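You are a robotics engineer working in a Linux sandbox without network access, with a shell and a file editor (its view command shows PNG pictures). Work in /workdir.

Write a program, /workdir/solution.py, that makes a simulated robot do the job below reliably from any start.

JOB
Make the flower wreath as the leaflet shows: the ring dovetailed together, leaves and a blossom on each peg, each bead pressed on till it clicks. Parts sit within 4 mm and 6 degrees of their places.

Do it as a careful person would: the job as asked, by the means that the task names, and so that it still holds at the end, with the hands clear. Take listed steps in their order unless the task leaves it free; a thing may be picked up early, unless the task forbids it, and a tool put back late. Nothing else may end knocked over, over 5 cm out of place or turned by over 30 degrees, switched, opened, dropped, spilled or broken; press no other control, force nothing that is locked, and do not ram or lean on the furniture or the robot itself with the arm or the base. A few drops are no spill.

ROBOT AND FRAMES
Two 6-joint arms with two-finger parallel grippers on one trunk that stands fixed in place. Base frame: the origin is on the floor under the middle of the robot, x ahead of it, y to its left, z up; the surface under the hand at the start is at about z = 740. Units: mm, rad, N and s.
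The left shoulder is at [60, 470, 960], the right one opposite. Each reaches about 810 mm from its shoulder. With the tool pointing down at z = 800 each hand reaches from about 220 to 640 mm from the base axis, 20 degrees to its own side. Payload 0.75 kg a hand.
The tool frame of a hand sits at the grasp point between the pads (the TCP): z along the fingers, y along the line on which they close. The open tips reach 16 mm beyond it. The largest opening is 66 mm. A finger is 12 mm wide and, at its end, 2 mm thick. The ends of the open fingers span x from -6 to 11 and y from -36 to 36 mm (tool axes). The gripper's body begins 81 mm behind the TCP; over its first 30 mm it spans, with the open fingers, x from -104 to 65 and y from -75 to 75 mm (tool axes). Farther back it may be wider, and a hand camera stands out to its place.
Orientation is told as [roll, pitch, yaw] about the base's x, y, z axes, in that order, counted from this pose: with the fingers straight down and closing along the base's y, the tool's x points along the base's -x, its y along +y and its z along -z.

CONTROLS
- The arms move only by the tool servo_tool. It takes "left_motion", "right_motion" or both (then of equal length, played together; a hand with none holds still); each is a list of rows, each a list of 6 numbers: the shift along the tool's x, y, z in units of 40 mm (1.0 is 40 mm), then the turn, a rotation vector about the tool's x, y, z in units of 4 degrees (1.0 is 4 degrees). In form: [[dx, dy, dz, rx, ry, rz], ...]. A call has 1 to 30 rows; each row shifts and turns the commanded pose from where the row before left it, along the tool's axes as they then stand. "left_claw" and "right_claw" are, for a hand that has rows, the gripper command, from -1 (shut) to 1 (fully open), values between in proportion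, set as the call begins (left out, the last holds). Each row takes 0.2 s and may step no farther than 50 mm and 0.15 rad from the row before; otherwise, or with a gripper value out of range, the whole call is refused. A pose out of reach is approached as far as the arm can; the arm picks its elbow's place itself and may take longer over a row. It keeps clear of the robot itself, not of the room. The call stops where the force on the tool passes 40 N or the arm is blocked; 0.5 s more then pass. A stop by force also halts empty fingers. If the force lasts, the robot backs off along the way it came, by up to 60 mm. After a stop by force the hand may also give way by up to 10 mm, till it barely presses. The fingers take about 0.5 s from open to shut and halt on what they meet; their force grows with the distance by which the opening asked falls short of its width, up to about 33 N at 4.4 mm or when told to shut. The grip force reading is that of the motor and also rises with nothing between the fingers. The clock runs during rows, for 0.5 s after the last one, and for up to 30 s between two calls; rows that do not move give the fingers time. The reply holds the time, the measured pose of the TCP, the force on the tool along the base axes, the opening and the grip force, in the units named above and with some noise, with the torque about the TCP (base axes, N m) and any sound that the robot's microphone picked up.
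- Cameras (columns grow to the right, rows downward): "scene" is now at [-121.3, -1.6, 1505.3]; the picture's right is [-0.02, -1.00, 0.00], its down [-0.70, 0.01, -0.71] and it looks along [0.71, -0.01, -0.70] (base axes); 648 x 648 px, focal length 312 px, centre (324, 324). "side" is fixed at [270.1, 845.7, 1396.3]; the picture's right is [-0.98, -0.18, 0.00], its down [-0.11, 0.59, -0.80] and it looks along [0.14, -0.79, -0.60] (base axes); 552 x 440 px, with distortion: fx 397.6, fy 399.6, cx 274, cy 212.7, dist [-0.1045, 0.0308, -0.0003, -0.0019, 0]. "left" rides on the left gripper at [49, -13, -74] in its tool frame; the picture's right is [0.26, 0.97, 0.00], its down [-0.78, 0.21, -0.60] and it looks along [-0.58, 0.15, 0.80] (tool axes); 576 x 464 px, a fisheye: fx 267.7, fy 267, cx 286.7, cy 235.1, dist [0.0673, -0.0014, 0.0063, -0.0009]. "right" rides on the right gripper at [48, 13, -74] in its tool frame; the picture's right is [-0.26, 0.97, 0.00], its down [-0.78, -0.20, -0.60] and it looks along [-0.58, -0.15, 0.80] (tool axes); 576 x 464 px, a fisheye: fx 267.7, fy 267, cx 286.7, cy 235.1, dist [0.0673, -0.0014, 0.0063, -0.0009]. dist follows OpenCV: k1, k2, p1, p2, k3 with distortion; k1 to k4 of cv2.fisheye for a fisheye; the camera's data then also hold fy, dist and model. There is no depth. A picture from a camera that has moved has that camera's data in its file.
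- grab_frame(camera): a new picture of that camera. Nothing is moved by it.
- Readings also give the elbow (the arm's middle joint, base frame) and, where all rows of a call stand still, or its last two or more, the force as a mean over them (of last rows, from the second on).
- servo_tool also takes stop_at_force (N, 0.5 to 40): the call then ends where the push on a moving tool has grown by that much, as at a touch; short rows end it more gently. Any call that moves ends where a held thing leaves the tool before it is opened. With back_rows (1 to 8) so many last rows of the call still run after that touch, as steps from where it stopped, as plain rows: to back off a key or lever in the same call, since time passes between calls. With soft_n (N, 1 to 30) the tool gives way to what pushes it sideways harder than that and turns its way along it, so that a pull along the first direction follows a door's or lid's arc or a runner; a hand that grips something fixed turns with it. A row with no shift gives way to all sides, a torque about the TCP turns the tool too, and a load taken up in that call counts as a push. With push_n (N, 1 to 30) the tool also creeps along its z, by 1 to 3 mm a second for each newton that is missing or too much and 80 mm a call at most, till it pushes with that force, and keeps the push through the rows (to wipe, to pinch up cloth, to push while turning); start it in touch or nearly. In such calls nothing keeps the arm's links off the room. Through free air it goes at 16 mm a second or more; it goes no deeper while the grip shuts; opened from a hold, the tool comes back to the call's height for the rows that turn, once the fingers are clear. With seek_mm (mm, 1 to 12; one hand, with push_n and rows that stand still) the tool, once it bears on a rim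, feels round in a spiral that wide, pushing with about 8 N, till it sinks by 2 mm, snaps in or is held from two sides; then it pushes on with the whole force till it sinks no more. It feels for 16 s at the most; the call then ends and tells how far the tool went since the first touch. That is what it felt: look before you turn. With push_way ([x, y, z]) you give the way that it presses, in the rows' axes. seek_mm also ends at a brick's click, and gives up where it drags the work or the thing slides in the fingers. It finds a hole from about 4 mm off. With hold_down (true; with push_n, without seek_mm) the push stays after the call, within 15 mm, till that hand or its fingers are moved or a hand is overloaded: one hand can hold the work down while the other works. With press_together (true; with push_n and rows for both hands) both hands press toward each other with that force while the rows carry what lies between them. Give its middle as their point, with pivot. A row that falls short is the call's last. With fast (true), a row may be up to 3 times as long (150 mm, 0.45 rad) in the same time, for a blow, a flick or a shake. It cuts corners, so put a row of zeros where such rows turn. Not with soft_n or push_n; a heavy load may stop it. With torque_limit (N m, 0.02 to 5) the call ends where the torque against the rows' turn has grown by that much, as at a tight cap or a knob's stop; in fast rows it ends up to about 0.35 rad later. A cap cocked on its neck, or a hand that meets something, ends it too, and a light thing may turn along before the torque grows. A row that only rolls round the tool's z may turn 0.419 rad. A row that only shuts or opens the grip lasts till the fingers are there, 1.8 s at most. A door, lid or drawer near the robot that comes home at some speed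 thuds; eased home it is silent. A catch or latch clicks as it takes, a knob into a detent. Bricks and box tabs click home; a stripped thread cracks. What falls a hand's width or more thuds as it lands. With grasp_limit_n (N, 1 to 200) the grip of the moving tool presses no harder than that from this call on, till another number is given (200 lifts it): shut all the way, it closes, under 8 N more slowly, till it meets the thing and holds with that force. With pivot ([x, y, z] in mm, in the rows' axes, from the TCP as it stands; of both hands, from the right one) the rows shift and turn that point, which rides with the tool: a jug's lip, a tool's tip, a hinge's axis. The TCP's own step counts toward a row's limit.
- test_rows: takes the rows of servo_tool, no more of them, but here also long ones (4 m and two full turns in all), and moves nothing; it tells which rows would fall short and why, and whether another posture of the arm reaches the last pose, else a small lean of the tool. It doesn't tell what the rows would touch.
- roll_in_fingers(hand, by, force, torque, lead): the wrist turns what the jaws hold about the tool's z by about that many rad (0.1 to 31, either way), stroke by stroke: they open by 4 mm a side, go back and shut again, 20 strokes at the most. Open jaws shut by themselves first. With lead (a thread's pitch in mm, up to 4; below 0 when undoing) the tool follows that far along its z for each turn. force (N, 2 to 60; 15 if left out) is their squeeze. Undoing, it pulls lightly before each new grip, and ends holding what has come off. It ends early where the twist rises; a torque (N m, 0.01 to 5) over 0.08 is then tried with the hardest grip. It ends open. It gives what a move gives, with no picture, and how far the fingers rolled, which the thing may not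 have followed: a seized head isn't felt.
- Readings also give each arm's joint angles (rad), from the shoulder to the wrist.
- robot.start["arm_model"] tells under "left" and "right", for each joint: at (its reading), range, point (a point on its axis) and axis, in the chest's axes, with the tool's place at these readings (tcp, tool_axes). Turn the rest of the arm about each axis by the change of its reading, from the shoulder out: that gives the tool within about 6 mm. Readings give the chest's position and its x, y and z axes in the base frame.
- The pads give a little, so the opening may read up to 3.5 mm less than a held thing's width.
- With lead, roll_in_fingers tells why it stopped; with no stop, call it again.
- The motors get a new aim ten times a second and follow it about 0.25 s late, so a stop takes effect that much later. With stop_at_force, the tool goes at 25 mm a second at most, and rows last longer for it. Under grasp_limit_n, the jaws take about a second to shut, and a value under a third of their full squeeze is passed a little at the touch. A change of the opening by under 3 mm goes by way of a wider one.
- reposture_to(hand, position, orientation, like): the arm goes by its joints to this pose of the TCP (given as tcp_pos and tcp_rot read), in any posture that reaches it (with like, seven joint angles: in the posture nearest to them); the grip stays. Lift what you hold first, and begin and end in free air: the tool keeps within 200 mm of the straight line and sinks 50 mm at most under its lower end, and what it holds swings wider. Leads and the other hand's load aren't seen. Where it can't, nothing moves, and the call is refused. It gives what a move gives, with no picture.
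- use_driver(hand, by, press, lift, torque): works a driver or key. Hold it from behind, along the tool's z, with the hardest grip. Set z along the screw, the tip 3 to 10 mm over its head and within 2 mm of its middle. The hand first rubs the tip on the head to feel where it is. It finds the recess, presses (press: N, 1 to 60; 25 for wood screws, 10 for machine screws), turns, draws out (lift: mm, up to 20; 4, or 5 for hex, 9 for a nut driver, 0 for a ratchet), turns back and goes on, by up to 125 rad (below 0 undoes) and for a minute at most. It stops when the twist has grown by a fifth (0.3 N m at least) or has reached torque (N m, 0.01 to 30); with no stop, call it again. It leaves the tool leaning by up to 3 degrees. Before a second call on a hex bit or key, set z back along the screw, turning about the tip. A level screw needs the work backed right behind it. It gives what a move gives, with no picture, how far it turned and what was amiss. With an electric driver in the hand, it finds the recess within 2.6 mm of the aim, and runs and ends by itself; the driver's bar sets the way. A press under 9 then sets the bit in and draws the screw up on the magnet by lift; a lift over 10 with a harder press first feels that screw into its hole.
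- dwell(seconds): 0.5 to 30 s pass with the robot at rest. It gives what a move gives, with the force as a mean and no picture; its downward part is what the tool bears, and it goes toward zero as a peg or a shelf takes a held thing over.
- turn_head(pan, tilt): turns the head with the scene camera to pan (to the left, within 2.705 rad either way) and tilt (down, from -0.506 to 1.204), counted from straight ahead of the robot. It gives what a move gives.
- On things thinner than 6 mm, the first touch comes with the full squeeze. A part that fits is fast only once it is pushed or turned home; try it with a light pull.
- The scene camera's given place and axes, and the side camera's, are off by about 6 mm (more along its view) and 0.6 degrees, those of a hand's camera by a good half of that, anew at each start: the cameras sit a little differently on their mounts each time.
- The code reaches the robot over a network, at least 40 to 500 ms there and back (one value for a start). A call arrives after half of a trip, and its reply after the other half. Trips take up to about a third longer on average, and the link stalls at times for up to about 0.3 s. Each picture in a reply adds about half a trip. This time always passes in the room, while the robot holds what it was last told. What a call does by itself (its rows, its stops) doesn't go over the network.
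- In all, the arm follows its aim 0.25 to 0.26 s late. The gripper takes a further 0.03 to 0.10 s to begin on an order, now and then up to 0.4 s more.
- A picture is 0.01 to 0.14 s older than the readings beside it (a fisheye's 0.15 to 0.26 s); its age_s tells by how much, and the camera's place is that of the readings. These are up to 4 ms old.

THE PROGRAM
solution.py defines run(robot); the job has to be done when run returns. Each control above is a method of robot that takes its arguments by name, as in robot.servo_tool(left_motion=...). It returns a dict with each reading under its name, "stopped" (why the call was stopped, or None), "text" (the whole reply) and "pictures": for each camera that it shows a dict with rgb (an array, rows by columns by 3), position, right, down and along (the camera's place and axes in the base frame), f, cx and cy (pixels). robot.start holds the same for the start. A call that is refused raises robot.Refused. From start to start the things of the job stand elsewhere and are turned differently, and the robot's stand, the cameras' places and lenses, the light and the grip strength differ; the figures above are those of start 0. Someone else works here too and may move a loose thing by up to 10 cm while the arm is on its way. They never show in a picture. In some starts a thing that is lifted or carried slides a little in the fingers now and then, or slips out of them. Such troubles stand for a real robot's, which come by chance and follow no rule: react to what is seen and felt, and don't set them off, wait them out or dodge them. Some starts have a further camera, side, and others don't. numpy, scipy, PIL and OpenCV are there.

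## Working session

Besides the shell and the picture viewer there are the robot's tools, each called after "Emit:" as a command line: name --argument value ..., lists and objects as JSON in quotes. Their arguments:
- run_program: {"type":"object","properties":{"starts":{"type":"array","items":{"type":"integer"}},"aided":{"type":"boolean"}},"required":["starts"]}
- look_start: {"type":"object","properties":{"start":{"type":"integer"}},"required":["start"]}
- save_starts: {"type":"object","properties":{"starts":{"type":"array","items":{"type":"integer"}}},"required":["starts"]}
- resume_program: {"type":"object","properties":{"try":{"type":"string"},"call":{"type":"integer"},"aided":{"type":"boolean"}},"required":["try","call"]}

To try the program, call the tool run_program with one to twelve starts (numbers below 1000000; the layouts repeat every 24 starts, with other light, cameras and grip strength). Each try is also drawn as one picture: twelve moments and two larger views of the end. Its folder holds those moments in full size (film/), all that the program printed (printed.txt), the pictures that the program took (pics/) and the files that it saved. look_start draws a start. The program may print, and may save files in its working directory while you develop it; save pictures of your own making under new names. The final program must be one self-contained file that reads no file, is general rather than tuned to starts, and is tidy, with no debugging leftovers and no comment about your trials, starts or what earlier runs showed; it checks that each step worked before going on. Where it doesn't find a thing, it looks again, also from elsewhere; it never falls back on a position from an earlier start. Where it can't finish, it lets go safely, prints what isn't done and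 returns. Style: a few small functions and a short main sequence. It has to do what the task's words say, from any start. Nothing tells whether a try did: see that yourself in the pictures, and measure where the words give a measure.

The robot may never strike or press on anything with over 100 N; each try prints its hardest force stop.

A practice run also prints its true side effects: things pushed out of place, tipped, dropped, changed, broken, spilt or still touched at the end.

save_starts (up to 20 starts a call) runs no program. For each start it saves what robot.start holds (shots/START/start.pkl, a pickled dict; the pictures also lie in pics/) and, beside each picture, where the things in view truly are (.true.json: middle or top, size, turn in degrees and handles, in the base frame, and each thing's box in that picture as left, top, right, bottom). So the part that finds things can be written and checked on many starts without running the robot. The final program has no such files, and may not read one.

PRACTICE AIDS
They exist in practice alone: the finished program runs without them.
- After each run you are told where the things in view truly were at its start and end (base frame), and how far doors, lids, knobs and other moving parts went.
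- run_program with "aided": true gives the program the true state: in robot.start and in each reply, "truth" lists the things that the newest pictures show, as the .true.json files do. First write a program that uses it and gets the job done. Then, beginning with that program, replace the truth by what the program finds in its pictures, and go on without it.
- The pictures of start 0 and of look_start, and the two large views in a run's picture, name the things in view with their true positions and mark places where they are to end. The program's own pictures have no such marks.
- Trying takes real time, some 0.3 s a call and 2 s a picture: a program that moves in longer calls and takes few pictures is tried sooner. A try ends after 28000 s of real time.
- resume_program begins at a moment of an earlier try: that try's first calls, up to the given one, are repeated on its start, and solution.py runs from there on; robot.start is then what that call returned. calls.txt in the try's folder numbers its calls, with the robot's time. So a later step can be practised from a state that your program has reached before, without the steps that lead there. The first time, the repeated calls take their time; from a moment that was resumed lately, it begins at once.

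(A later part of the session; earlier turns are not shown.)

```bash
cd /workdir; cat src/c_vision.py; cat dev/replay.py dev/rp.py | head -90
```

```text
# ----------------------------------------------------------------------------- pictures

# Colours as (log red/green, log green/blue), counted from the grey of the trays' felt.
HUES = {"wood": (0.21, 0.38), "green": (-0.45, 0.59), "mat": (-0.45, 0.24),
        "blue": (-0.29, -0.19), "purple": (0.36, -0.39), "pink": (0.42, -0.12), "navy": (0, -0.8),
        "yellow": (0.13, 0.72), "table": (0.17, 0.23)}
GAMMA = 2.2


def chroma(rgb):
    """The colour without its brightness. Highlights, which a camera flattens, are stretched again."""
    levels = np.log(rgb + 4.0 + np.maximum(rgb - 200, 0) ** 2 / 50)
    return levels[..., :2] - levels[..., 1:]


def camera_pose(picture):
    """The camera's pose as the robot reads it."""
    u, _, v = np.linalg.svd(np.array([picture["right"], picture["down"], picture["along"]], float).T)
    T = pose(picture["position"])
    T[:3, :3] = u @ v
    return T


class View:
    """A picture with its lens, the pose it was taken from, its colour cast and its blind parts."""

    def __init__(self, picture, T, cast):
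        self.rgb, self.T, self.cast = np.float32(picture["rgb"]), T, cast
        self.focal = np.array([picture["f"], picture.get("fy", picture["f"])])
        self.centre = np.array([picture["cx"], picture["cy"]])
        self.fisheye = picture.get("model") == "fisheye"
        self.bend = np.r_[1, picture.get("dist", [])[:4 if self.fisheye else 2]][::-1]
        self.blind = cv2.dilate(np.uint8(cv2.blur(self.rgb.max(2), (5, 5)) < 5), np.ones((15, 15)))

    def pixels(self, points, T=None):
        """Where points show, given in the frame T or else in the base frame."""
        seen = apply(inv(self.T) if T is None else inv(self.T) @ T, points)
        off = np.hypot(seen[..., 0], seen[..., 1]) + 1e-9
        angle = np.arctan2(off, seen[..., 2])
        angle = angle if self.fisheye else np.tan(np.minimum(angle, 1.4))
        radius = angle * np.polyval(self.bend, np.minimum(angle, 1.5) ** 2)
        return seen[..., :2] * (radius / off)[..., None] * self.focal + self.centre

    def rays(self, pixels):
        """The sight lines through these pixels, along the base axes."""
        flat = (pixels - self.centre) / self.focal
        angle = radius = norm(flat, axis=-1, keepdims=True)
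        for _ in range(10):
            angle = radius / np.polyval(self.bend, angle ** 2)
        angle = angle if self.fisheye else np.arctan(angle)
        return np.concatenate([unit(flat) * np.sin(angle), np.cos(angle)], -1) @ self.T[:3, :3].T

    def shows(self, pixels):
        return sample(self.blind, pixels, 1) == 0

    def shown_share(self, solid, T):
        return self.shows(self.pixels(at_height(solid.rim, 0), T)).mean()

    def contrast(self, solid, poses):
        """For each pose of a board, how much more of its colour shows just within its rim than just outside."""
        inner, outer = (self.pixels(at_height(solid.rim[::4] * size, solid.high), poses) for size in (0.93, 1.07))
        within, outside = (self.likeness(sample(self.rgb, pixels), solid.hue) for pixels in (inner, outer))
        return ((within - outside) * self.shows(inner) * self.shows(outer)).sum(1)

    def likeness(self, rgb, hue):
        """How well colours match a hue, from 0 to 1. Glare cuts off the strongest channel and bleaches wood."""
        if hue == "black":
            return np.clip(1.2 - rgb.mean(-1) / 130, 0, 1)
        colour = chroma(rgb) - self.cast
        if hue == "felt":
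            return np.clip(1.25 - norm(colour, axis=-1) / 0.25, 0, 1)
        a, b = np.array(HUES[hue]) / np.dot(HUES[hue], HUES[hue])
        along, across = colour @ (a, b), colour @ (-b, a) * np.sign(b)
        if hue in ("wood", "blue", "pink"):
            across -= across.clip(0) * np.interp(rgb[..., 1], (190, 220), (0, 1))
        if hue == "wood":
            along += np.interp(rgb[..., 1], (235, 250), (0, 0.45))
        return np.clip(np.minimum(along - 1.5 * abs(across), 9 if hue == "yellow" else 5 - 2 * along), 0, 1)


def find_edges(view, solid, T, others, reach):
    """Seeks the solid's edges up to reach pixels from where they should show.

    others are (solid, pose) pairs that may hide it. Gives for each edge point that should show:
    the point, its normal, the pixel found, its weight (0 if none) and whether it must be found.
    """
    eye = view.T[:3, 3]
    points, normals, faint, side = solid.edges(lambda p: view.pixels(p, T), apply(inv(T), eye))
    places = view.pixels(points, T)
    if not len(points):
        return points, normals, places, side, faint
    visible = view.shows(places + 3 * normals) & view.shows(places - 3 * normals)
    if type(solid) is Plate:
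        visible &= solid.crossings(points, apply(inv(T), eye))[0] > -0.4
    for other, where in others:
        local = apply(inv(where) @ T, points)
        before, anywhere = other.crossings(local, apply(inv(where), eye))
        visible &= before > 0.8
        if other is solid is BOARD:
            visible &= (other.beside(local) > 8) | (abs(local - points)[:, 2] > 2.5)
        if other.hue == solid.hue:
            faint |= anywhere < 1.5
    points, normals, faint, side, places = (a[visible] for a in (points, normals, faint, side, places))
    if not len(points):
        return points, normals, places, side, faint
    run = np.arange(-reach - 2, reach + 2.1, 0.5)
    rgb = sample(view.rgb, places[:, None] + normals[:, None] * run[:, None])
    match, run = view.likeness(rgb, solid.hue), run[4:-4]
    light = rgb ** GAMMA
    change, contrast = rgb[:, 2:-6] - rgb[:, 6:-2], norm(light[:, 2:-6] - light[:, 6:-2], axis=-1)
    darker, paler = change.sum(-1) > 0, np.clip(5 * (match[:, :-8] - match[:, 8:]), 0, 1)
    on_wood = 0.25 * darker * (solid is BOARD) * (side[:, None] <= 1.5)
    right_way = np.where(faint[:, None], darker, np.maximum(paler, on_wood))
    near = abs(run) <= np.where((side > 3.5) & (reach < 6), side / 2, reach)[:, None]
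    score = norm(change, axis=-1) * np.clip((2 + (solid is BOARD)) * match[:, :-8] - 0.5, 0, 1) * right_way * near
    rows, peak = np.arange(len(points)), score.argmax(1)
    for _ in range(3):
        peak = peak.clip(1, len(run) - 2)
        a, b, c = (contrast[rows, peak + k] for k in (-1, 0, 1))
        offset = run[peak] + 0.25 * (c - a) / np.maximum(2 * b - a - c, abs(c - a) + 1e-6)
        peak += np.argmax([a, b, c], 0) - 1
    found = (score.max(1) > 8) & (b >= a) & (b >= c)
    weight = found * np.where(faint, 0.3, 1) / (1 + (side * (side <= 3.5)) ** 2)
    return points, normals, places + normals * offset[:, None], weight, ~faint


class Fit:
    """The pose near T in which the solids best match the picture's edges.

    prior is T's covariance and guess a better pose to begin with. share is the part of the
    outline that was found again; (weight, pull) is the measurement in information form.
    """

    def __init__(self, view, solids, T, prior, others=(), guess=None):
        self.step = np.zeros(6) if guess is None else step_to(T, guess)
        scale, size = view.focal[0] / norm(T[:3, 3] - view.T[:3, 3]), abs(solids[0].outline).max()
        doubt = 3 * scale * np.sqrt(prior[0, 0] + prior[1, 1] + prior[5, 5] * size ** 2 / 2)
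        first = min(doubt, max(8, size / 8) * scale) if guess is None else min(7, max(3, size / 16) * scale)
        for reach in [r for r in (16, 11, 7, 5) if r <= first] + [3, 2]:
            now = stepped(T, self.step)
            edges = [find_edges(view, s, now, [(o, now) for o in solids if o is not s] + list(others), reach)
                     for s in solids if s.hue]
            points, normals, found, trust, needed = (np.concatenate(column) for column in zip(*edges))
            self.hits = self.share = self.merit = 0
            if (trust > 0).sum() < 8:
                return
            for _ in range(3):
                miss = self.improve(view, T, prior, points, normals, found, trust, reach)
        self.T = stepped(T, self.step)
        hit = (trust > 0) & (abs(miss) < 1.1)
        columns = points[:, :2] @ (1, 1j)
        self.hits, self.share = int(hit.sum()), np.isin(columns[needed], columns[hit]).sum() / max(needed.sum(), 1)
        self.merit = self.hits * self.share

    def improve(self, view, T, prior, points, normals, found, trust, reach):
        """One robust Gauss-Newton step. Gives each edge's miss in pixels."""
        nudges = np.vstack([np.zeros(3), 0.01 * np.eye(3)])[:, None]
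        misses = ((view.pixels(points + nudges, stepped(T, self.step)) - found) * normals).sum(-1)
        miss, slope = misses[0], (misses[1:] - misses[0]).T / 0.01
        J = np.c_[slope, np.cross(points, slope)]
        trust = trust / (1 + (4 * miss / reach) ** 2)
        trust = trust / ((0.15 * reach) ** 2 * max(1, trust.sum() / 25))
        self.weight = (J.T * trust) @ J
        self.pull = self.weight @ self.step - J.T @ (trust * miss)
        self.step = solve(self.weight + inv(prior), self.pull)
        return miss


def best_fit(view, solids, T, prior, others, guesses, thorough=False):
    """The best fit from any guess. With thorough, a segment that fits poorly is also tried slid and tipped."""
    fit = max((Fit(view, solids, T, prior, others, guess) for guess in guesses), key=lambda fit: fit.merit)
    for _ in range(2):
        if not (thorough and solids[0] is BOARD and 0.3 < fit.share < 0.8):
            break
        away = pose(5 * unit((fit.T - view.T)[:3, 3] * (1, 1, 0)))
        guesses = [shift @ fit.T @ change for shift in (pose(), away)
                   for change in (pose(), round_ring(0.09), round_ring(-0.09), about("y", 0.2), about("y", -0.2))]
        fit = max([fit] + [Fit(view, solids, T, prior, others, guess) for guess in guesses], key=lambda fit: fit.merit)
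    return fit


def in_sight(points, eye, others):
    """Which of the points none of the other solids hides."""
    misses = [other.crossings(apply(inv(where), points), apply(inv(where), eye))[0] for other, where in others]
    return (np.reshape(misses, (-1, len(points))) > 2).all(0)


def find_seam(view, T, others):
    """How far round the ring the dark seam at a segment's socket shows from where it should; None if unclear."""
    ends = (BOARD.beside(apply(round_ring(-pi / 3), at_height(BOARD.rim, 0))) < 1) & (abs(norm(BOARD.rim + (RING, 0), axis=1) - RING) < 19.5)
    slides = np.arange(-20, 20.1, 0.4)
    poses = T @ np.array([round_ring(slide / RING) for slide in slides])
    lines = np.array([apply(poses, at_height(BOARD.widened(out)[ends], BOARD.high)) for out in (-1.2, 0.3, 1.8)])
    pixels, eye = view.pixels(lines), view.T[:3, 3]
    clear = view.shows(pixels[1]) & (norm(lines[1] - eye, axis=-1) < 200)
    clear &= in_sight(lines[1].reshape(-1, 3), eye, others if clear.any() else ()).reshape(clear.shape)
    left, middle, right = (np.log(sample(view.rgb, line).sum(-1) + 15) for line in pixels)
    scores = ((np.minimum(left, right) - middle).clip(-0.1, 0.3) * clear).sum(1) / (clear.sum(1) + 14)
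    best = slides[scores.argmax()]
    if scores.max() > max(0.06, 2 * scores[abs(slides - best) > 3].max()):
        return np.average(slides, weights=(scores - 0.6 * scores.max()).clip(0))
    return None


def bead_misfits(view, at):
    """For each way that a bead can lie, how badly its outline and its dark bore match the picture."""
    ways, run = polar(1, np.arange(48) * pi / 24), np.arange(5.5, 12.5, 0.1)
    scale, centre = view.focal[0] / norm(at - view.T[:3, 3]), view.pixels(at[None])[0]
    yellow = sample(view.rgb, centre + scale * ways[:, None] * run[:, None]) @ (0.5, 0.5, -1)
    fall = -gaussian_filter(yellow, (0, 1), order=(0, 1), mode="nearest")
    rough = median_filter(gaussian_filter(fall, 1, mode=("wrap", "nearest")).argmax(1), 5, mode="wrap")
    edge = (fall * (abs(run - run[rough, None]) < 0.6)).argmax(1)
    lies = pose(at) @ BEAD_LIES
    outlines = (view.pixels(apply(lies, BEAD.points)) - centre) / scale
    misses = ((ways * run[edge, None]) @ ways.T).max(0) - (outlines @ ways.T).max(1)
    shifts = misses @ ways / 24
    bore, rim = (sample(view.rgb, view.pixels(apply(lies, at_height(disc(radius), z))) + scale * shifts[:, None])[..., 0]
                 for radius, z in ((1.8, -6.3), (5.6, -7)))
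    brightness = bore.mean(1) / (np.percentile(rim, 30, axis=1) + 1e-3)
    facing = np.clip(3 * lies[:, :3, 2] @ unit(at - view.T[:3, 3]) - 0.5, 0, 1)
    return (misses - shifts @ ways.T).std(1) + facing * np.clip(brightness - 0.85, -0.3, 0.15)


def shows_back(view, T, hue):
    """Whether a blossom at T lacks its paler inner petals; None if too little of it shows."""
    angles = np.arange(5)[:, None] * 2 * pi / 5 + (-0.12, 0, 0.12)
    pixels = view.pixels(np.array([at_height(polar(radius, angles.ravel() + turn), z)
                                   for radius, turn, z in ((21, 0, 3), (13, pi / 5, 6))]), T)
    rgb = sample(view.rgb, pixels) + 4
    clear = (view.shows(pixels) & (view.likeness(rgb, hue) > 0.3)).all(0)
    outer, inner = rgb.min(-1) / rgb.max(-1)
    return bool(np.median((inner / outer)[clear]) < 1.07) if clear.sum() > 10 else None


def slopes_of(image, blur):
    return np.dstack(np.gradient(cv2.GaussianBlur(np.float32(image), (0, 0), blur)))


def search(view, kind, low, high, z, count):
    """The count best places for a thing that lies flat at height z, between the corners low and high.

    Gives (score, pose) pairs, best first. The score is the share of the outline where its colour ends.
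    """
    solid = SHAPES[kind][0]
    cell = 2 if solid is BOARD else 1.5 if kind in SETS else 4
    half = int((norm(solid.outline, axis=1).max() + 8) / cell)
    axes = [np.arange(a - half * cell, b + (half + 1) * cell, cell) for a, b in zip(low, high)]
    pixels = view.pixels(at_height(np.stack(np.meshgrid(*axes), -1), z + solid.high * (kind != "bead")))
    rgb, shown = sample(view.rgb, pixels), view.shows(pixels)
    match = view.likeness(rgb, solid.hue)
    slopes = slopes_of(match, 1)
    inside = np.clip(2.5 * cv2.dilate(match, np.ones((5, 5))) - 0.5, 0, 1)
    slopes *= (inside * cv2.erode(np.uint8(shown), None) / (norm(slopes, axis=-1) + 0.02))[..., None]
    if kind not in SETS:
        yaws = radians(np.arange(-12.5, 13, 2.5))
    else:
        yaws = [0] if kind == "bead" else np.arange(0, 2 * pi / SYMMETRY.get(kind, 1), radians(7.5))
    best, turn = -np.inf, 0.0
    for yaw in yaws:
        stamp = np.zeros((2 * half + 1,) * 2, np.float32)
        outline = apply(about("z", yaw), at_height(solid.outline, 0))[:, :2]
        stamp = slopes_of(cv2.fillPoly(stamp, [np.int32((outline / cell + half) * 16)], 1, shift=4), 0.7)
        score = cv2.matchTemplate(slopes, stamp / norm(stamp, axis=-1).sum(), cv2.TM_CCORR)
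        best, turn = np.maximum(best, score), np.where(score > best, yaw, turn)
    if solid is BOARD:
        ribbon = cv2.dilate(np.float32(view.likeness(rgb, "navy") > 0.3) * shown, np.ones((4, 4)))
        best *= (cv2.GaussianBlur(ribbon, (0, 0), 15 / cell)[half:-half, half:-half] > 0.08) == (kind == "bow")
    places = []
    for _ in range(count):
        _, score, _, (column, row) = cv2.minMaxLoc(best)
        places.append((score, pose((axes[0][column + half], axes[1][row + half], z), UP * turn[row, column])))
        cv2.circle(best, (column, row), int(0.8 * np.ptp(solid.outline, axis=0).min() / cell), -9, -1)
    return places
"""replay.py RUN n: each measurement in that picture"""
from rp import *
import sol
bf=sol.best_fit;last=[None]
def spy(*a,**k): last[0]=bf(*a,**k);return last[0]
sol.best_fit=spy
me=World.measure
def m(w,t,a,v,slack=0*NUDGE):
    last[0]=None;y=yaw_of(w.ring()[0].T) if 0 in w.ring() else 0;H=w.seen_from(a,t);d=np.sqrt(np.diag(H@w.belief.P@H.T));r=me(w,t,a,v,slack);F=last[0]
    if F: print(' ',name(w,t),r,'' if not slack.any() else 'SLACK','hits',F.hits,'%.2f'%F.share,s6(F.step),'doubt',s6(d),'ring %+.1f'%np.degrees((yaw_of(w.ring()[0].T) if 0 in w.ring() else 0)-y))
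    return r
World.measure=m
fs=sol.find_seam
def g(*a):
    r=fs(*a)
    if r is not None: print('  seam %.1f'%r)
    return r
sol.find_seam=g
for a in sys.argv[1:]:
    if '_' in a: log=load(a);continue
    s=log['by'][int(a)];w,c,v=world(s);print(a,s['wanted'],s['post']['extra']['wreath'].values())
    w.study(c,v,[thing(w,n) for n in s['wanted']])
"""replay helpers: load(run) ; world(snap,'pre'|'post') -> (world, camera, view)"""
from sol import *
import pickle,glob,zlib,sys,time
np.set_printoptions(precision=2,suppress=True,linewidth=200)
def f(T): return '(%.1f %.1f %.1f y%.1f t%.1f)'%(*T[:3,3],np.degrees(yaw_of(T)),np.degrees(tilt_of(T)))
def s6(s): return '[%.2f %.2f %.2f|%.2f %.2f %.2f]'%(*s[:3],*np.degrees(s[3:]))
def folder(run):
    a,b=run.split('_') if '_' in run else (None,run)
    return sorted(glob.glob('/workdir/runs/%s_start%s'%('%03d'%int(a) if a else '*',b)))[-1]
def load(run):
    d=folder(run);log=pickle.load(open(d+'/log.pkl','rb'))
    pics=sorted([p for p in glob.glob(d+'/pics/*.png') if '/000_' not in p],key=lambda p:int(p.split('/')[-1].split('_')[0]))
    pics=pics[len(pics)-log.get('npic',len(pics)):]
    log['pics']=pics
    for s in log['snaps']: s['file']=pics[s['pic']-1]
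    log['by']={s['pic']:s for s in log['snaps']}
    return log
def name(w,t): return t.kind[:2]+str(w.of_kind(t.kind).index(t))
def thing(w,n): return [t for t in w.boards+w.parts+w.fixtures if name(w,t)==n][0]
def restore(st):
    w=World.__new__(World);w.robot=None;w.wreath={};w.lost=set();w.belief=Belief();w.boards,w.parts,w.fixtures=[],[],[]
    if st['P']:
        P=np.frombuffer(zlib.decompress(st['P'])).reshape(st['n'],st['n']);w.belief.P=P+np.triu(P,1).T
    cams=[]
    for cls,d in zip((Head,Arm,Arm),st['cams']):
        c=cls.__new__(cls);c.__dict__.update({k:(v.copy() if hasattr(v,'copy') else v) for k,v in d.items()});c.belief=w.belief;c.held=c.last_held=None;cams.append(c);w.belief.nodes.append(c)
    w.head,w.arms=cams[0],cams[1:];w.middle=st['middle']
    for kind,T,holder,span,g,*more in st['things']:
        t=Thing(kind,T.copy());getattr(w,g).append(t)
        if more: t.__dict__.update(more[0])
        if span is not None: t.span=span;w.belief.nodes.append(t)
        if holder: t.holder=w.arms[holder=='right'];t.holder.held=t
    for k,v in st.get('extra',{}).items(): setattr(w,k,{a:thing(w,b) for a,b in v.items()})
    return w
def world(s,which='pre'):
    w=restore(s[which]);cam={'head':w.head,'left':w.arms[0],'right':w.arms[1]}[s['cam']]
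    v=View(dict(s['meta'],rgb=cv2.imread(s['file'])[...,::-1]),cam.eye(),cam.cast)
    if cam is not w.head: cam.hide_hand(v)
    return w,cam,v
def draw(w,v,sc=1,crop=None,plain=False,label=''):
    im=np.uint8(v.rgb[...,::-1]);x0,y0=0,0
    if crop: x0,y0,x1,y1=crop;im=im[y0:y1,x0:x1]
    im=cv2.resize(im,None,fx=sc,fy=sc,interpolation=cv2.INTER_CUBIC)
    for t in [] if plain else w.boards+w.parts+w.fixtures:
        T=t.pose
        if (inv(v.T)@T)[2,3]<0: continue
        for so in t.solids:
            p=so.edges(lambda p:v.pixels(p,T),apply(inv(T),v.T[:3,3]))[0]
            if not len(p): continue
            px=v.pixels(p,T)
            for q,ok in zip(px,v.shows(px)):
                c=((q-(x0,y0)+.5)*sc-.5).round().astype(int)
                if ok and 0<=c[0]<im.shape[1] and 0<=c[1]<im.shape[0]: im[c[1]:c[1]+1+(sc>1.4),c[0]:c[0]+1+(sc>1.4)]=(0,0,255) if so.hue else (255,255,0)
        c=(v.pixels(t.at[None])[0]-(x0,y0))*sc
        if abs(c).max()<3000: cv2.putText(im,name(w,t),(int(c[0])+12,int(c[1])-12),0,.4,(255,255,255),1)
    cv2.putText(im,label,(5,18),0,.6,(0,255,255),2)
    return im
def refilter(log,first,last):
    """runs the filter anew over snaps first..last (no handling in between)"""
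    w=restore(log['by'][first]['pre'])
    for n in range(first,last+1):
        if n not in log['by']: continue
        s=log['by'][n];w0,c0,v=world(s);c=([w.head]+w.arms)[([w0.head]+w0.arms).index(c0)]
        c.mount,c.opening,c.cast=c0.mount,c0.opening,c0.cast;c.note(c.shoulder@chain(c0.q));v.T=c.eye()
        seen=w.study(c,v,[thing(w,a) for a in s['wanted']])
        yield n,w,c,v,seen
```

```bash
cd /workdir; cp -r src tmp/src28; cat dev/sub.py; sed -n 1,400p src/b_parts.py | grep -n "def \|^[A-Z_, ]* = " | head -50; grep -n "def " src/a_geometry.py; cat dev/debug.py
```

```text
def sub(f,a,b):
    import glob
    f=glob.glob('/workdir/src/'+f+'*.py')[0] if len(f)==1 else '/workdir/'+f
    s=open(f).read();assert s.count(a)==1,(f,s.count(a),a);open(f,'w').write(s.replace(a,b))
def redef(f,name,new):
    """replaces a def (top level or method) by new text"""
    import glob,ast
    f=glob.glob('/workdir/src/'+f+'*.py')[0];L=open(f).read().split('\n')
    n=[x for x in ast.walk(ast.parse('\n'.join(L))) if isinstance(x,(ast.FunctionDef,ast.ClassDef)) and x.name==name];assert len(n)==1,(name,len(n))
    a,b=n[0].lineno-1,n[0].end_lineno
    if not new.strip():
        while b<len(L) and not L[b].strip(): b+=1
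    L[a:b]=new.strip('\n').split('\n') if new.strip() else [];open(f,'w').write('\n'.join(L).rstrip('\n')+'\n')
6:    def __init__(self, outline, low, high, hue=None):
19:    def beside(self, points):
23:    def widened(self, margin):
27:    def crossings(self, points, eye):
34:    def edges(self, pixels, eye):
51:    def __init__(self, points, hue):
56:    def edges(self, pixels, eye, count=48):
65:def lathe(profile):
69:def oblong(x, y):
73:def disc(radius, at=(0, 0)):
77:def segment_outline():
79:    def end(sign, corners):
87:def leaf_outline():
94:def petal_outline(tip, long, wide, turn):
103:RING = 95
104:HUB = np.array([-RING, 0, 0])
105:TABLE, MAT, PEG_TOP = 740, 743, 30
106:BLOSSOM_ORDER = ("blue", "purple", "pink", "purple", "blue")
107:BOARD = Plate(segment_outline(), 0, 8.7, "wood")
108:RIBBON = Plate([(15, 28), (10, 34), (-9, 34), (-13, 27), (-13, -27), (-9, -34), (10, -34), (15, -28)], 9, 26)
109:BEAD = Lump(lathe([(7.3, -7), (7.75, -4.4), (8, -1.9), (8, 0.8), (7.6, 3.1), (6.8, 4.7), (5.6, 5.8), (3.8, 6.5),
111:SHAPES = {
123:SETS = {"bow": 1, "segment": 5, "leaf": 5, "blue": 2, "purple": 2, "pink": 1, "bead": 5}
124:RESTING = {**dict.fromkeys(SETS, TABLE + 20), "mat": TABLE, "tray": TABLE, "bow": MAT, "segment": TABLE + 5,
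126:SEATS = {**dict.fromkeys(BLOSSOM_ORDER, pose((0, 0, 14))), "bow": pose(), "segment": pose(),
128:PLACES = {**dict.fromkeys(SETS, (1, 2, 3, 4, 5)), "bow": (0,), "blue": (1, 5), "purple": (2, 4), "pink": (3,)}
129:PARTS_AREA, BOARDS_AREA = np.array([((250, -720), (800, 800)), ((380, -520), (580, 560))])
130:LAYERS = {**dict.fromkeys(BLOSSOM_ORDER, 2), "bow": 0, "segment": 0, "leaf": 1, "bead": 3}
131:BEAD_LIES = np.array([pose(), about("y", pi)] + [about("z", k * pi / 15) @ about("y", tilt)
133:SYMMETRY = {"leaf": 2, "blue": 5, "purple": 5, "pink": 5}
136:TIP = np.array([(4.95, 0, 0), (-4.95, 0, 0), (4.95, 1.63, 0), (-10.35, 1.5, -15.55), (8.03, 8.67, -15.55),
138:FINGER = np.array([(5, 0, 0), (-5, 0, 0), (5, 1.7, 0), (-5, 1.7, 0), (16, 5, -55), (16, 27, -55), (-29, 7, -72),
140:KNUCKLE = np.array([(x, y, z) for x, z in ((17, -55), (23, -61), (25, -68), (21, -75), (-20, -100))
144:def round_ring(angle):
149:def spins(kind):
155:def joint(way):
160:def bead_height(tilt):
24:def pose(at=(0, 0, 0), turn=(0, 0, 0)):
32:def about(axis, angle):
37:def stepped(T, step):
42:def step_to(A, B):
48:def raised(T, height):
52:def apply(T, points):
57:def adjoint(T):
63:def unit(v):
67:def polar(radius, angle):
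71:def at_height(points, z):
75:def yaw_of(T):
79:def tilt_of(T):
83:def flat(T, z):
88:def grid(low, high, cell):
92:def along_loop(corners, count):
99:def sample(image, pixels, outside=0):
107:def spread(xy, z, tilt, yaw):
import pickle as _pk, time as _time, traceback as _tb, zlib as _zl
np.set_printoptions(precision=1,suppress=True,linewidth=200)
_G=dict(clock=0,pic=0,calls=0,truth=None,snaps=[],moves=[],fits=[],world=None)
_out=open('log.txt','w');_print=print
def print(*a): str(a[0]).startswith('Mishap') or _print(*a,file=_out,flush=True)
def _say(*a): print('%4.0f'%_G['clock'],*a)
def _f(T): return '(%.1f %.1f %.1f y%.1f t%.1f)'%(*T[:3,3],np.degrees(yaw_of(T)),np.degrees(tilt_of(T)))
def _s(s): return '[%.1f %.1f %.1f|%.1f %.1f %.1f]'%(*s[:3],*np.degrees(s[3:]))
def _name(t):
    w=_G['world'];return t.kind[:2]+str((w.of_kind(t.kind)+[t]).index(t))
class _Robot:
    def __init__(s,r): s.r=r;s.start=r.start;s.Refused=r.Refused
    def __getattr__(s,n):
        def call(**k):
            o=getattr(s.r,n)(**k);_G['calls']+=1;_G['clock']=o.get('clock',_G['clock']);_G['truth']=o.get('truth');_G['reply']=o
            if n=='grab_frame': _G['pic']+=1;_G['meta']={a:b for a,b in o['pictures'][k['camera']].items() if a!='rgb'}
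            if _G['clock']>_CAP: raise RuntimeError('time cap')
            if o.get('stopped'): _say('STOPPED',o['stopped'])
            for l in o['text'].split('\n'):
                if (n!='grab_frame' or 'heard' in l) and not l.startswith(('left_','right_','clock','chest','head pan','left joints allow','right joints allow','stops so far')): _say('TEXT',l[:150])
            return o
        return call
def _state(w,P=True):
    return dict(P=_zl.compress(np.triu(w.belief.P).tobytes(),1) if P else None,n=len(w.belief.P),things=[(t.kind,t.T.copy(),t.holder.side if t.holder else None,getattr(t,'span',None),g,{k:(v.copy() if k=='misfits' else v) for k,v in vars(t).items() if k not in('T','solids','holder','span','views')}) for g in('boards','parts','fixtures') for t in getattr(w,g)],
        cams=[{k:(v.copy() if hasattr(v,'copy') else v) for k,v in vars(a).items() if k not in('robot','belief','held','last_held')} for a in [w.head]+w.arms],middle=getattr(w,'middle',None),extra=dict(wreath={k:_name(t) for k,t in w.wreath.items()}))
def _wrap(owner,name,after=None,before=None):
    g=globals()
    if not owner and name not in g: return
    f=getattr(owner,name) if owner else g[name]
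    def h(*a,**k):
        if before: before(*a,**k)
        r=f(*a,**k)
        if after: after(r,*a,**k)
        return r
    if owner: setattr(owner,name,h)
    else: g[name]=h
def _pre_study(w,cam,view,wanted=()): _G['pre']=_state(w);_G['t']=_time.process_time()
def _post_study(seen,w,cam,view,wanted=()):
    _G['snaps'].append(dict(pic=_G['pic'],meta=_G['meta'],cam=getattr(cam,'side','head'),pre=_G['pre'],post=_state(w,False),wanted=[_name(t) for t in wanted],seen=[_name(t) for t in seen],truth=_G['truth'],call=_G['calls']))
    _say(' look#%d'%_G['pic'],getattr(cam,'side','head')[0],' '.join(sorted(_name(t) for t in seen)),*['MISS '+_name(t) for t in wanted if t not in seen],'%.1fs'%(_time.process_time()-_G['t']))
_wrap(World,'study',_post_study,_pre_study)
_wrap(World,'__init__',lambda r,w,*a:_G.update(world=w))
_wrap(World,'survey',lambda r,w,*a:_say('survey',r and _f(w.boards[0].T)))
_wrap(World,'discover',lambda r,w,*a:r and _G.get('planned') and _say('NEW',*[_name(t)+_f(t.T) for t in r]))
_wrap(None,'gather',lambda r,w,*a:_say('gathered, lacking',w.lacking()),lambda w,*a:_say('GATHER',w.lacking()))
_wrap(None,'strike_off',None,lambda w,t:t in w.wreath.values() and _say('STRIKE',_name(t),_f(t.T)))
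_wrap(World,'unsettle',None,lambda w,t,c:t in w.parts and (c[0,0]>50 or t in w.wreath.values()) and _say('  unsettle',_name(t),'%.0f'%c[0,0]**.5))
_wrap(Arm,'find_fingers',lambda r,a,v:_say('fingers',r,_s(step_to(a.given_mount,(a.mounts or [a.mount])[-1]))))
def _pre_follow(a,path,*x,**k): _G['mv']=dict(side=a.side,q0=a.q.copy(),c0=a.command.copy(),trim=a.trim.copy(),goal=path[-1].copy(),n=len(path),free=k.get('free',True),by=[f.name for f in _tb.extract_stack() if f.name not in('h','glide','_pre_follow')][-2:],t=_G['clock'])
def _post_follow(r,a,*x,**k):
    if _G.get('press') is not None: _say('  press',a.hand()[:3,3]-_G['press'][:3,3],np.degrees(step_to(_G['press'],a.hand())[3:]),'F',_G['reply'].get(a.side+'_ft_force'),'w',a.opening)
    _G['moves'].append(dict(_G['mv'],q=a.q.copy(),c=a.command.copy(),force=_G['reply'].get(a.side+'_ft_force'),moment=_G['reply'].get(a.side+'_moment')))
_wrap(Arm,'follow',_post_follow,_pre_follow)
_wrap(Arm,'grip',lambda r,a,o:_say(' grip %.1f -> %.1f'%(o,a.opening)))
_wrap(None,'plan_ring',lambda r,w:_G.update(planned=1) or _say('ring',_f(r[0]),r[1],'errors',[np.degrees(a.errors[:6]) for a in w.arms]))
_wrap(None,'grasp',None,lambda w,m:_say('PICK call',_G['calls'],_name(m.thing),m.arm.side,'cost %.1f w%.0f'%(m.cost,m.width),_f(m.thing.T),'lean %.0f'%np.degrees(np.arcsin((m.thing.T@m.grasp)[2,0])),'at',m.grasp[:3,3],'to',_f(m.goal)))
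def _pre_line(*a,**k): _G['c']=_G['calls']
_wrap(None,'line_up',lambda r,a,h,t,p=((0,0,0),),*x,**k:_say(' line_up','n',_G['calls']-_G['c'],'off %.2f %.1f'%offset(a.hand(),h,p),r[:2,3]),_pre_line)
_wrap(None,'sink',lambda r,a,h,*x,**k:_say(' sink n',_G['calls']-_G['c'],'off %.2f %.1f'%offset(a.hand(),h)),_pre_line)
_wrap(None,'advance',None,lambda w,kind,k,b:_G.get('step')!=(kind,k) and (_G.update(step=(kind,k)) or _say('STEP',kind,k)))
_MAXT=14
def _trouble(s,t):
    Exception.__init__(s,t);_say('TROUBLE',t[:110],[f.name for f in _tb.extract_stack() if f.name not in('h','run','attempt','<module>','_trouble','main','_run_module_as_main','_run_code')][-5:]);_G['troubles']=_G.get('troubles',0)+1;_G['eng']=_G['press']=None
    if _G['troubles']>_MAXT: raise RuntimeError('too many troubles')
Trouble.__init__=_trouble
_wrap(None,'engage',lambda *a,**k:(_G.update(eng=None),_say(' ENGAGED')),lambda w,a,fs:_G.update(eng=(a,fs)))
def _post_look(r,w,arm,*x):
    if _G.get('eng') and arm.held:
        a,fs=_G['eng'];_say('   rel',*[_s(np.r_[(apply(D,f.points)-f.points).mean(0),step_to(np.eye(4),D)[3:]]) for f in fs for D in [inv(f.seat(0))@a.held.pose]],'j3 %.2f'%a.q[2])
_wrap(World,'look',_post_look)
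def _post_go(r,w,arm,goal):
    t=_G['go'];ring=w.ring();c=[(norm(s[:3]),k,s) for k,g in ring.items() if g is not t for sp in spins(t.kind) for S in ([round_ring(pi/3),round_ring(-pi/3)] if t.kind=='segment' else [SEATS[t.kind]]) for s in [step_to(g.T@S@sp,t.T)] if abs(s[5])<pi/len(spins(t.kind))+.01 and norm(s[:3])<20]
    _say('PUT',_name(t),_f(t.T),*['%d%s'%(k,_s(s)) for _,k,s in c])
_wrap(None,'let_go',_post_go,lambda w,a,g:_G.update(go=a.held,eng=None))
def _post_bead(r,w,b,c,v): _G.get('planned') and _say(' bead',_name(b),r,_f(b.T),*['%.2f'%(m[0]-m[1:].min()) for m in b.misfits])
_wrap(World,'measure_bead',_post_bead)
def _pre_level(w,t,z,*a):
    if _G.get('planned'): _say(' level',_name(t),'%.1f t%.1f'%(t.at[2]-z,np.degrees(tilt_of(t.T))))
_wrap(World,'level',None,_pre_level)
_wrap(None,'press_home',lambda r,w,a:_G.update(press=None) or _say('PRESSED',a.held.clicked,_f(a.held.pose)),lambda w,a:_G.update(press=a.hand()) or _say('PRESS call',_G['calls'],_f(a.held.pose)))
_wrap(None,'straighten',None,lambda w,t,k:_say('STRAIGHTEN',_name(t)))
_wrap(None,'report',lambda r,w:_say('FINAL',*['%s%d %.1f %.1f %.0f;'%(kind[:2],k,m[0],m[1],np.degrees(m[2])) for (kind,k),t in w.wreath.items() if len(w.ring())>1 for m in [misfit(t,seat_of(w.ring(),kind,k))] if kind!='bead' and (m[0]>1.8 or abs(m[1])>1.8 or m[2]>.04)]))
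_wrap(None,'find_again',None,lambda w,t:_say('SEEK',_name(t),_f(t.T)))
_wrap(None,'tip_over',lambda r,w,a,g:_say('TIPPED',_name(_G['go']),_f(_G['go'].T),_G['go'].face_down),lambda w,a,g:_G.update(go=a.held))
def _true_skew():
    tr=_G['truth'] or [];bow=[a for a in tr if 'bow' in a['name']];P=np.array([a['centre'][:2] for a in tr if 'leaf' in a['name'] or 'bloss' in a['name']]).reshape(-1,2)@(1,1j)
    if not bow or len(P)<4: return np.nan
    y0=radians(bow[0]['yaw']+90);c=np.dot(bow[0]['centre'][:2],(1,1j))-100*np.exp(1j*y0);K=np.round((np.angle(P-c)-y0)/(pi/3));Q=95*np.exp(1j*(K*pi/3+y0))
    return np.degrees(np.angle(((P-P.mean())*np.conj(Q-Q.mean())).sum()))
_wrap(None,'skew_of',lambda r,w,b:_say('SKEW %.2f true %.2f'%(np.degrees(r),_true_skew()),'held'*bool(b.holder),_f(b.pose)))
_CAP=2600
_run=run
def run(robot):
    try: _run(_Robot(robot))
    except Exception: print(_tb.format_exc()[-900 if 'time cap' not in _tb.format_exc() and 'many troub' not in _tb.format_exc() else -20:])
    _say('END calls',_G['calls'],'pics',_G['pic'],'cpu %.0f'%_time.process_time())
    _pk.dump(dict(snaps=_G['snaps'],moves=_G['moves'],npic=_G['pic']),open('log.pkl','wb'))
```

```bash
cd /workdir; sed -n '/^class Arm/,$p' src/d_arms.py
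```

```text
class Arm:
    """An arm with its camera. The hand's frame lies between the finger tips.

    The errors are six each of: joint offsets, sag, base pose, hand pose, and a rest that
    changes with the posture.
    """
    REST = spread(0.9, 0.9, 0.25, 0.25)
    DOUBT = np.diag(np.r_[[0.06 ** 2] * 6, [0.02 ** 2] * 6, np.diag(spread(5, 5, 0.5, 0.5)),
                          np.diag(spread(1.5, 1.5, 0.4, 0.4)), np.diag(REST)])

    def __init__(self, robot, belief, side):
        self.robot, self.belief, self.side, self.sign = robot, belief, side, 1 if side == "left" else -1
        self.shoulder = pose((60, 470 * self.sign, 960))
        self.errors, self.cast, self.parked = np.zeros(30), np.zeros(2), False
        self.held, self.last_held, self.grasp_width = None, None, 0
        belief.add(self, self.DOUBT)
        tool, picture = self.tool_in(robot.start), robot.start["pictures"][side]
        self.mount = self.given_mount = inv(tool @ TIPS) @ camera_pose(picture)
        self.q = self.command = unchain(inv(self.shoulder) @ tool)
        self.trim, self.opening, self.mounts = np.zeros((2, 6)), robot.start[side + "_gripper_width"], []
        self.find_fingers(View(picture, self.eye(), self.cast))

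    def call(self, control, **arguments):
        """Calls a control of the robot, and listens for the bead in hand snapping on or popping off."""
        try:
            reply = getattr(self.robot, control)(**arguments)
        except self.robot.Refused as refusal:
            raise Trouble(f"the {self.side} arm refuses: {refusal}") from None
        for sound in re.findall("snap|click|pop", reply["text"].partition("heard:")[2]):
            if self.last_held and self.last_held.kind == "bead":
                self.last_held.clicked = sound != "pop"
        return reply

    def correct(self, change):
        self.errors += change

    def hand(self, q=None, errors=None):
        """The hand's true pose at these joint readings."""
        q = self.q if q is None else q
        offset, sag, base, tool, rest = (self.errors if errors is None else errors).reshape(5, 6)
        return stepped(stepped(self.shoulder, base) @ chain(q + offset + sag * loads(q)) @ TIPS, tool + rest)

    def joints_for(self, hands):
        offset, sag, base, tool, rest = self.errors.reshape(5, 6)
        q = unchain(inv(stepped(self.shoulder, base)) @ hands @ inv(stepped(TIPS, tool + rest))) - offset
        return q - sag * loads(q - sag * loads(q))

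    def strain(self, hands):
        """How awkward these poses are for the arm; infinite where it does not reach."""
        q = self.joints_for(hands)
        q[:, 2] += min(0, self.errors[2] + self.errors[8] + 0.05)
        room = np.minimum(q - LOWEST, HIGHEST - q)
        nearness = np.exp(-room.clip(0) / (0.1, 0.05, 0.3, 0.15, 0.15, 0.15))
        front = pose((350, 0, MAT)) @ DOWN
        as_read = self.shoulder @ chain(self.joints_for(front)) @ TIPS @ inv(front)
        clear = apply(as_read @ hands, HOUSING_ENDS)[..., 0].min(1) > BODY_FRONT
        costs = nearness @ (1, 2, 5, 1, 2, 1) + 30 * (room.min(1) < 0)
        return np.where(clear & (room > -0.7 * SPARE).all(1), costs, np.inf)

    def reaches(self, hand):
        q = self.joints_for(hand)
        return (np.clip(q, *LIMITS) == q).all()

    def eye(self):
        return self.hand() @ self.mount

    def slopes(self):
        """The camera's step for a unit of each error."""
        hand = self.hand()
        steps = [step_to(hand, self.hand(errors=self.errors + change)) for change in 1e-3 * np.eye(30)]
        return adjoint(inv(self.mount)) @ np.transpose(steps) * 1e3

    def learn_hand(self, step, covariance):
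        """The hand truly lies about this step from where it is thought to be."""
        weight = inv(covariance)
        self.belief.learn(self.belief.rows((self, adjoint(self.mount) @ self.slopes())), weight, weight @ step)

    def tool_in(self, reply):
        roll, pitch, yaw = reply[self.side + "_tcp_rot"]
        return pose(reply[self.side + "_tcp_pos"], yaw * UP) @ about("y", pitch) @ about("x", roll) @ DOWN

    def note(self, tool):
        """Takes in a new reading of the tool's pose."""
        q = unchain(inv(self.shoulder) @ tool)
        kept = np.exp(-norm(q - self.q) / 0.8)
        self.errors[24:] *= kept
        self.belief.fade(self.span[24:], kept, self.REST)
        self.q = q

    def view(self):
        return View(self.call("grab_frame", camera=self.side)["pictures"][self.side], self.eye(), self.cast)

    def hide_hand(self, view):
        view.blind[int(0.86 * len(view.blind)):] = 1
        for points in both_fingers(FINGER, self.opening) + both_fingers(KNUCKLE, self.opening):
            between = np.vstack([np.linspace(a, b, 6) for a, b in itertools.combinations(points, 2)])
            hull = cv2.convexHull(np.int32(view.pixels(between, self.hand())))
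            cv2.fillPoly(view.blind, [hull], 1)
            cv2.polylines(view.blind, [hull], True, 1, 5)

    def find_fingers(self, view):
        """Measures how the camera sits on the hand, from both finger tips. Two pictures have to agree."""
        tips, hand = [Lump(points, "black") for points in both_fingers(TIP, self.opening)], view.T @ inv(self.given_mount)
        prior = adjoint(self.mount) @ spread(3, 6, 0.35, 0.35) @ adjoint(self.mount).T
        guesses = [hand @ pose((x, y, 0)) for x in range(-12, 13, 3) for y in range(-12, 13, 3)]
        for _ in range(2):
            fit = best_fit(view, tips, hand, prior, (), guesses)
            if not fit.hits:
                return False
            guesses = [pose(far * unit(apply(fit.T, tip.points[0]) - view.T[:3, 3])) @ fit.T
                       for tip in tips for far in range(-18, 19, 3)]
        if any(Fit(view, [tip], fit.T, prior / 1e4).share < 0.4 for tip in tips):
            return False
        mount = inv(fit.T) @ view.T
        agreed = any(norm(step_to(mount, other)[:3]) < 0.7 for other in self.mounts)
        self.mounts.append(mount)
        self.mount = mount if agreed else self.mount
        return agreed

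    def reposture(self, q):
        """Goes by the joints through free air. The commanded pose is known afresh after that."""
        tool = self.shoulder @ chain(q)
        R = tool @ DOWN
        angles = [np.arctan2(R[2, 1], R[2, 2]), -np.arcsin(R[2, 0]), yaw_of(R)]
        like = np.insert(q * (-self.sign, 1, 1, -self.sign, 1, -self.sign), 2, 0)
        self.call("reposture_to", hand=self.side, position=tool[:3, 3].tolist(),
                  orientation=np.array(angles).tolist(), like=like.tolist())
        self.command = q
        self.send([q])

    def send(self, commands, opening=None):
        """Plays these commanded joint angles, one a row."""
        claw = {} if opening is None else {self.side + "_claw": float(np.clip(opening / 33 - 1, -1, 1))}
        self.parked = False
        for first in range(0, len(commands), 30):
            poses = [chain(q) for q in [self.command, *commands[first:first + 30]]]
            rows = [step_to(a, b) / np.repeat([40, radians(4)], 3) for a, b in zip(poses, poses[1:])]
            reply = self.call("servo_tool", **{self.side + "_motion": np.array(rows).tolist()}, **claw)
            slipped = self.held and reply[self.side + "_gripper_width"] < self.opening - 5
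            self.command, self.opening = commands[:first + 30][-1], reply[self.side + "_gripper_width"]
            self.note(self.tool_in(reply))
            if reply["stopped"] or "out of reach" in reply["text"]:
                self.command = self.q
                raise Trouble(f"the {self.side} arm stopped: {reply['stopped'] or 'out of reach'}")
            if slipped:
                raise Trouble(f"the {self.held.kind} has slipped in the fingers")

    def follow(self, path, opening=None, rest=2, free=True):
        """Goes through these joint readings, with the command ahead of each joint by its friction.

        What a move through free air falls short by goes into the friction's trim.
        """
        rows, reached = [self.command], self.q
        for q in np.clip(path, *LIMITS):
            backward, forward = friction(q) + self.trim
            way = np.tanh((q - reached) / 0.0007)
            command = q + (forward + backward + way * (forward - backward)) / 2
            step = step_to(chain(rows[-1]), chain(command))
            count = 1 + int(max(norm(step[:3]) / 45, norm(step[3:]) / 0.135))
            rows.extend(np.linspace(rows[-1], command, count + 1)[1:])
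            reached = np.clip(reached, command - forward, command - backward)
        self.send(rows[1:] + rows[-1:] * rest, opening)
        if free:
            self.trim += (0.15 + np.outer((-0.05, 0.05), way)) * (abs(way) > 0.9) * np.clip(q - self.q, -0.006, 0.006)
            self.trim -= 0.02 * (self.trim - self.trim.mean(0))

    def glide(self, hand, pace=15, **options):
        """Moves the hand in a straight line, by pace mm a row."""
        start, end = self.hand(), self.hand(np.clip(self.joints_for(hand), *LIMITS))
        if norm(step_to(end, hand)[:3]) > 10:
            raise Trouble(f"the {self.side} arm does not reach")
        step = step_to(start, hand)
        shares = np.linspace(0, 1, 2 + int(max(norm(step[:3]), 200 * norm(step[3:])) / pace))[1:]
        self.follow([self.joints_for(stepped(start, step * share)) for share in shares], **options)

    def lead_per_newton(self):
        """How far each joint's command must lead for the hand to press straight down with 1 N."""
        levers = [self.hand(self.q + change)[2, 3] - self.hand()[2, 3] for change in 1e-3 * np.eye(6)]
        return -1e3 * np.array(levers) / STIFFNESS

    def relax(self):
        """Stops bearing down, without lifting."""
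        self.glide(raised(self.hand(), -0.6), rest=1, free=False)

    def grip(self, opening):
        """Moves the fingers alone."""
        self.send([self.command] * 3, opening)
```

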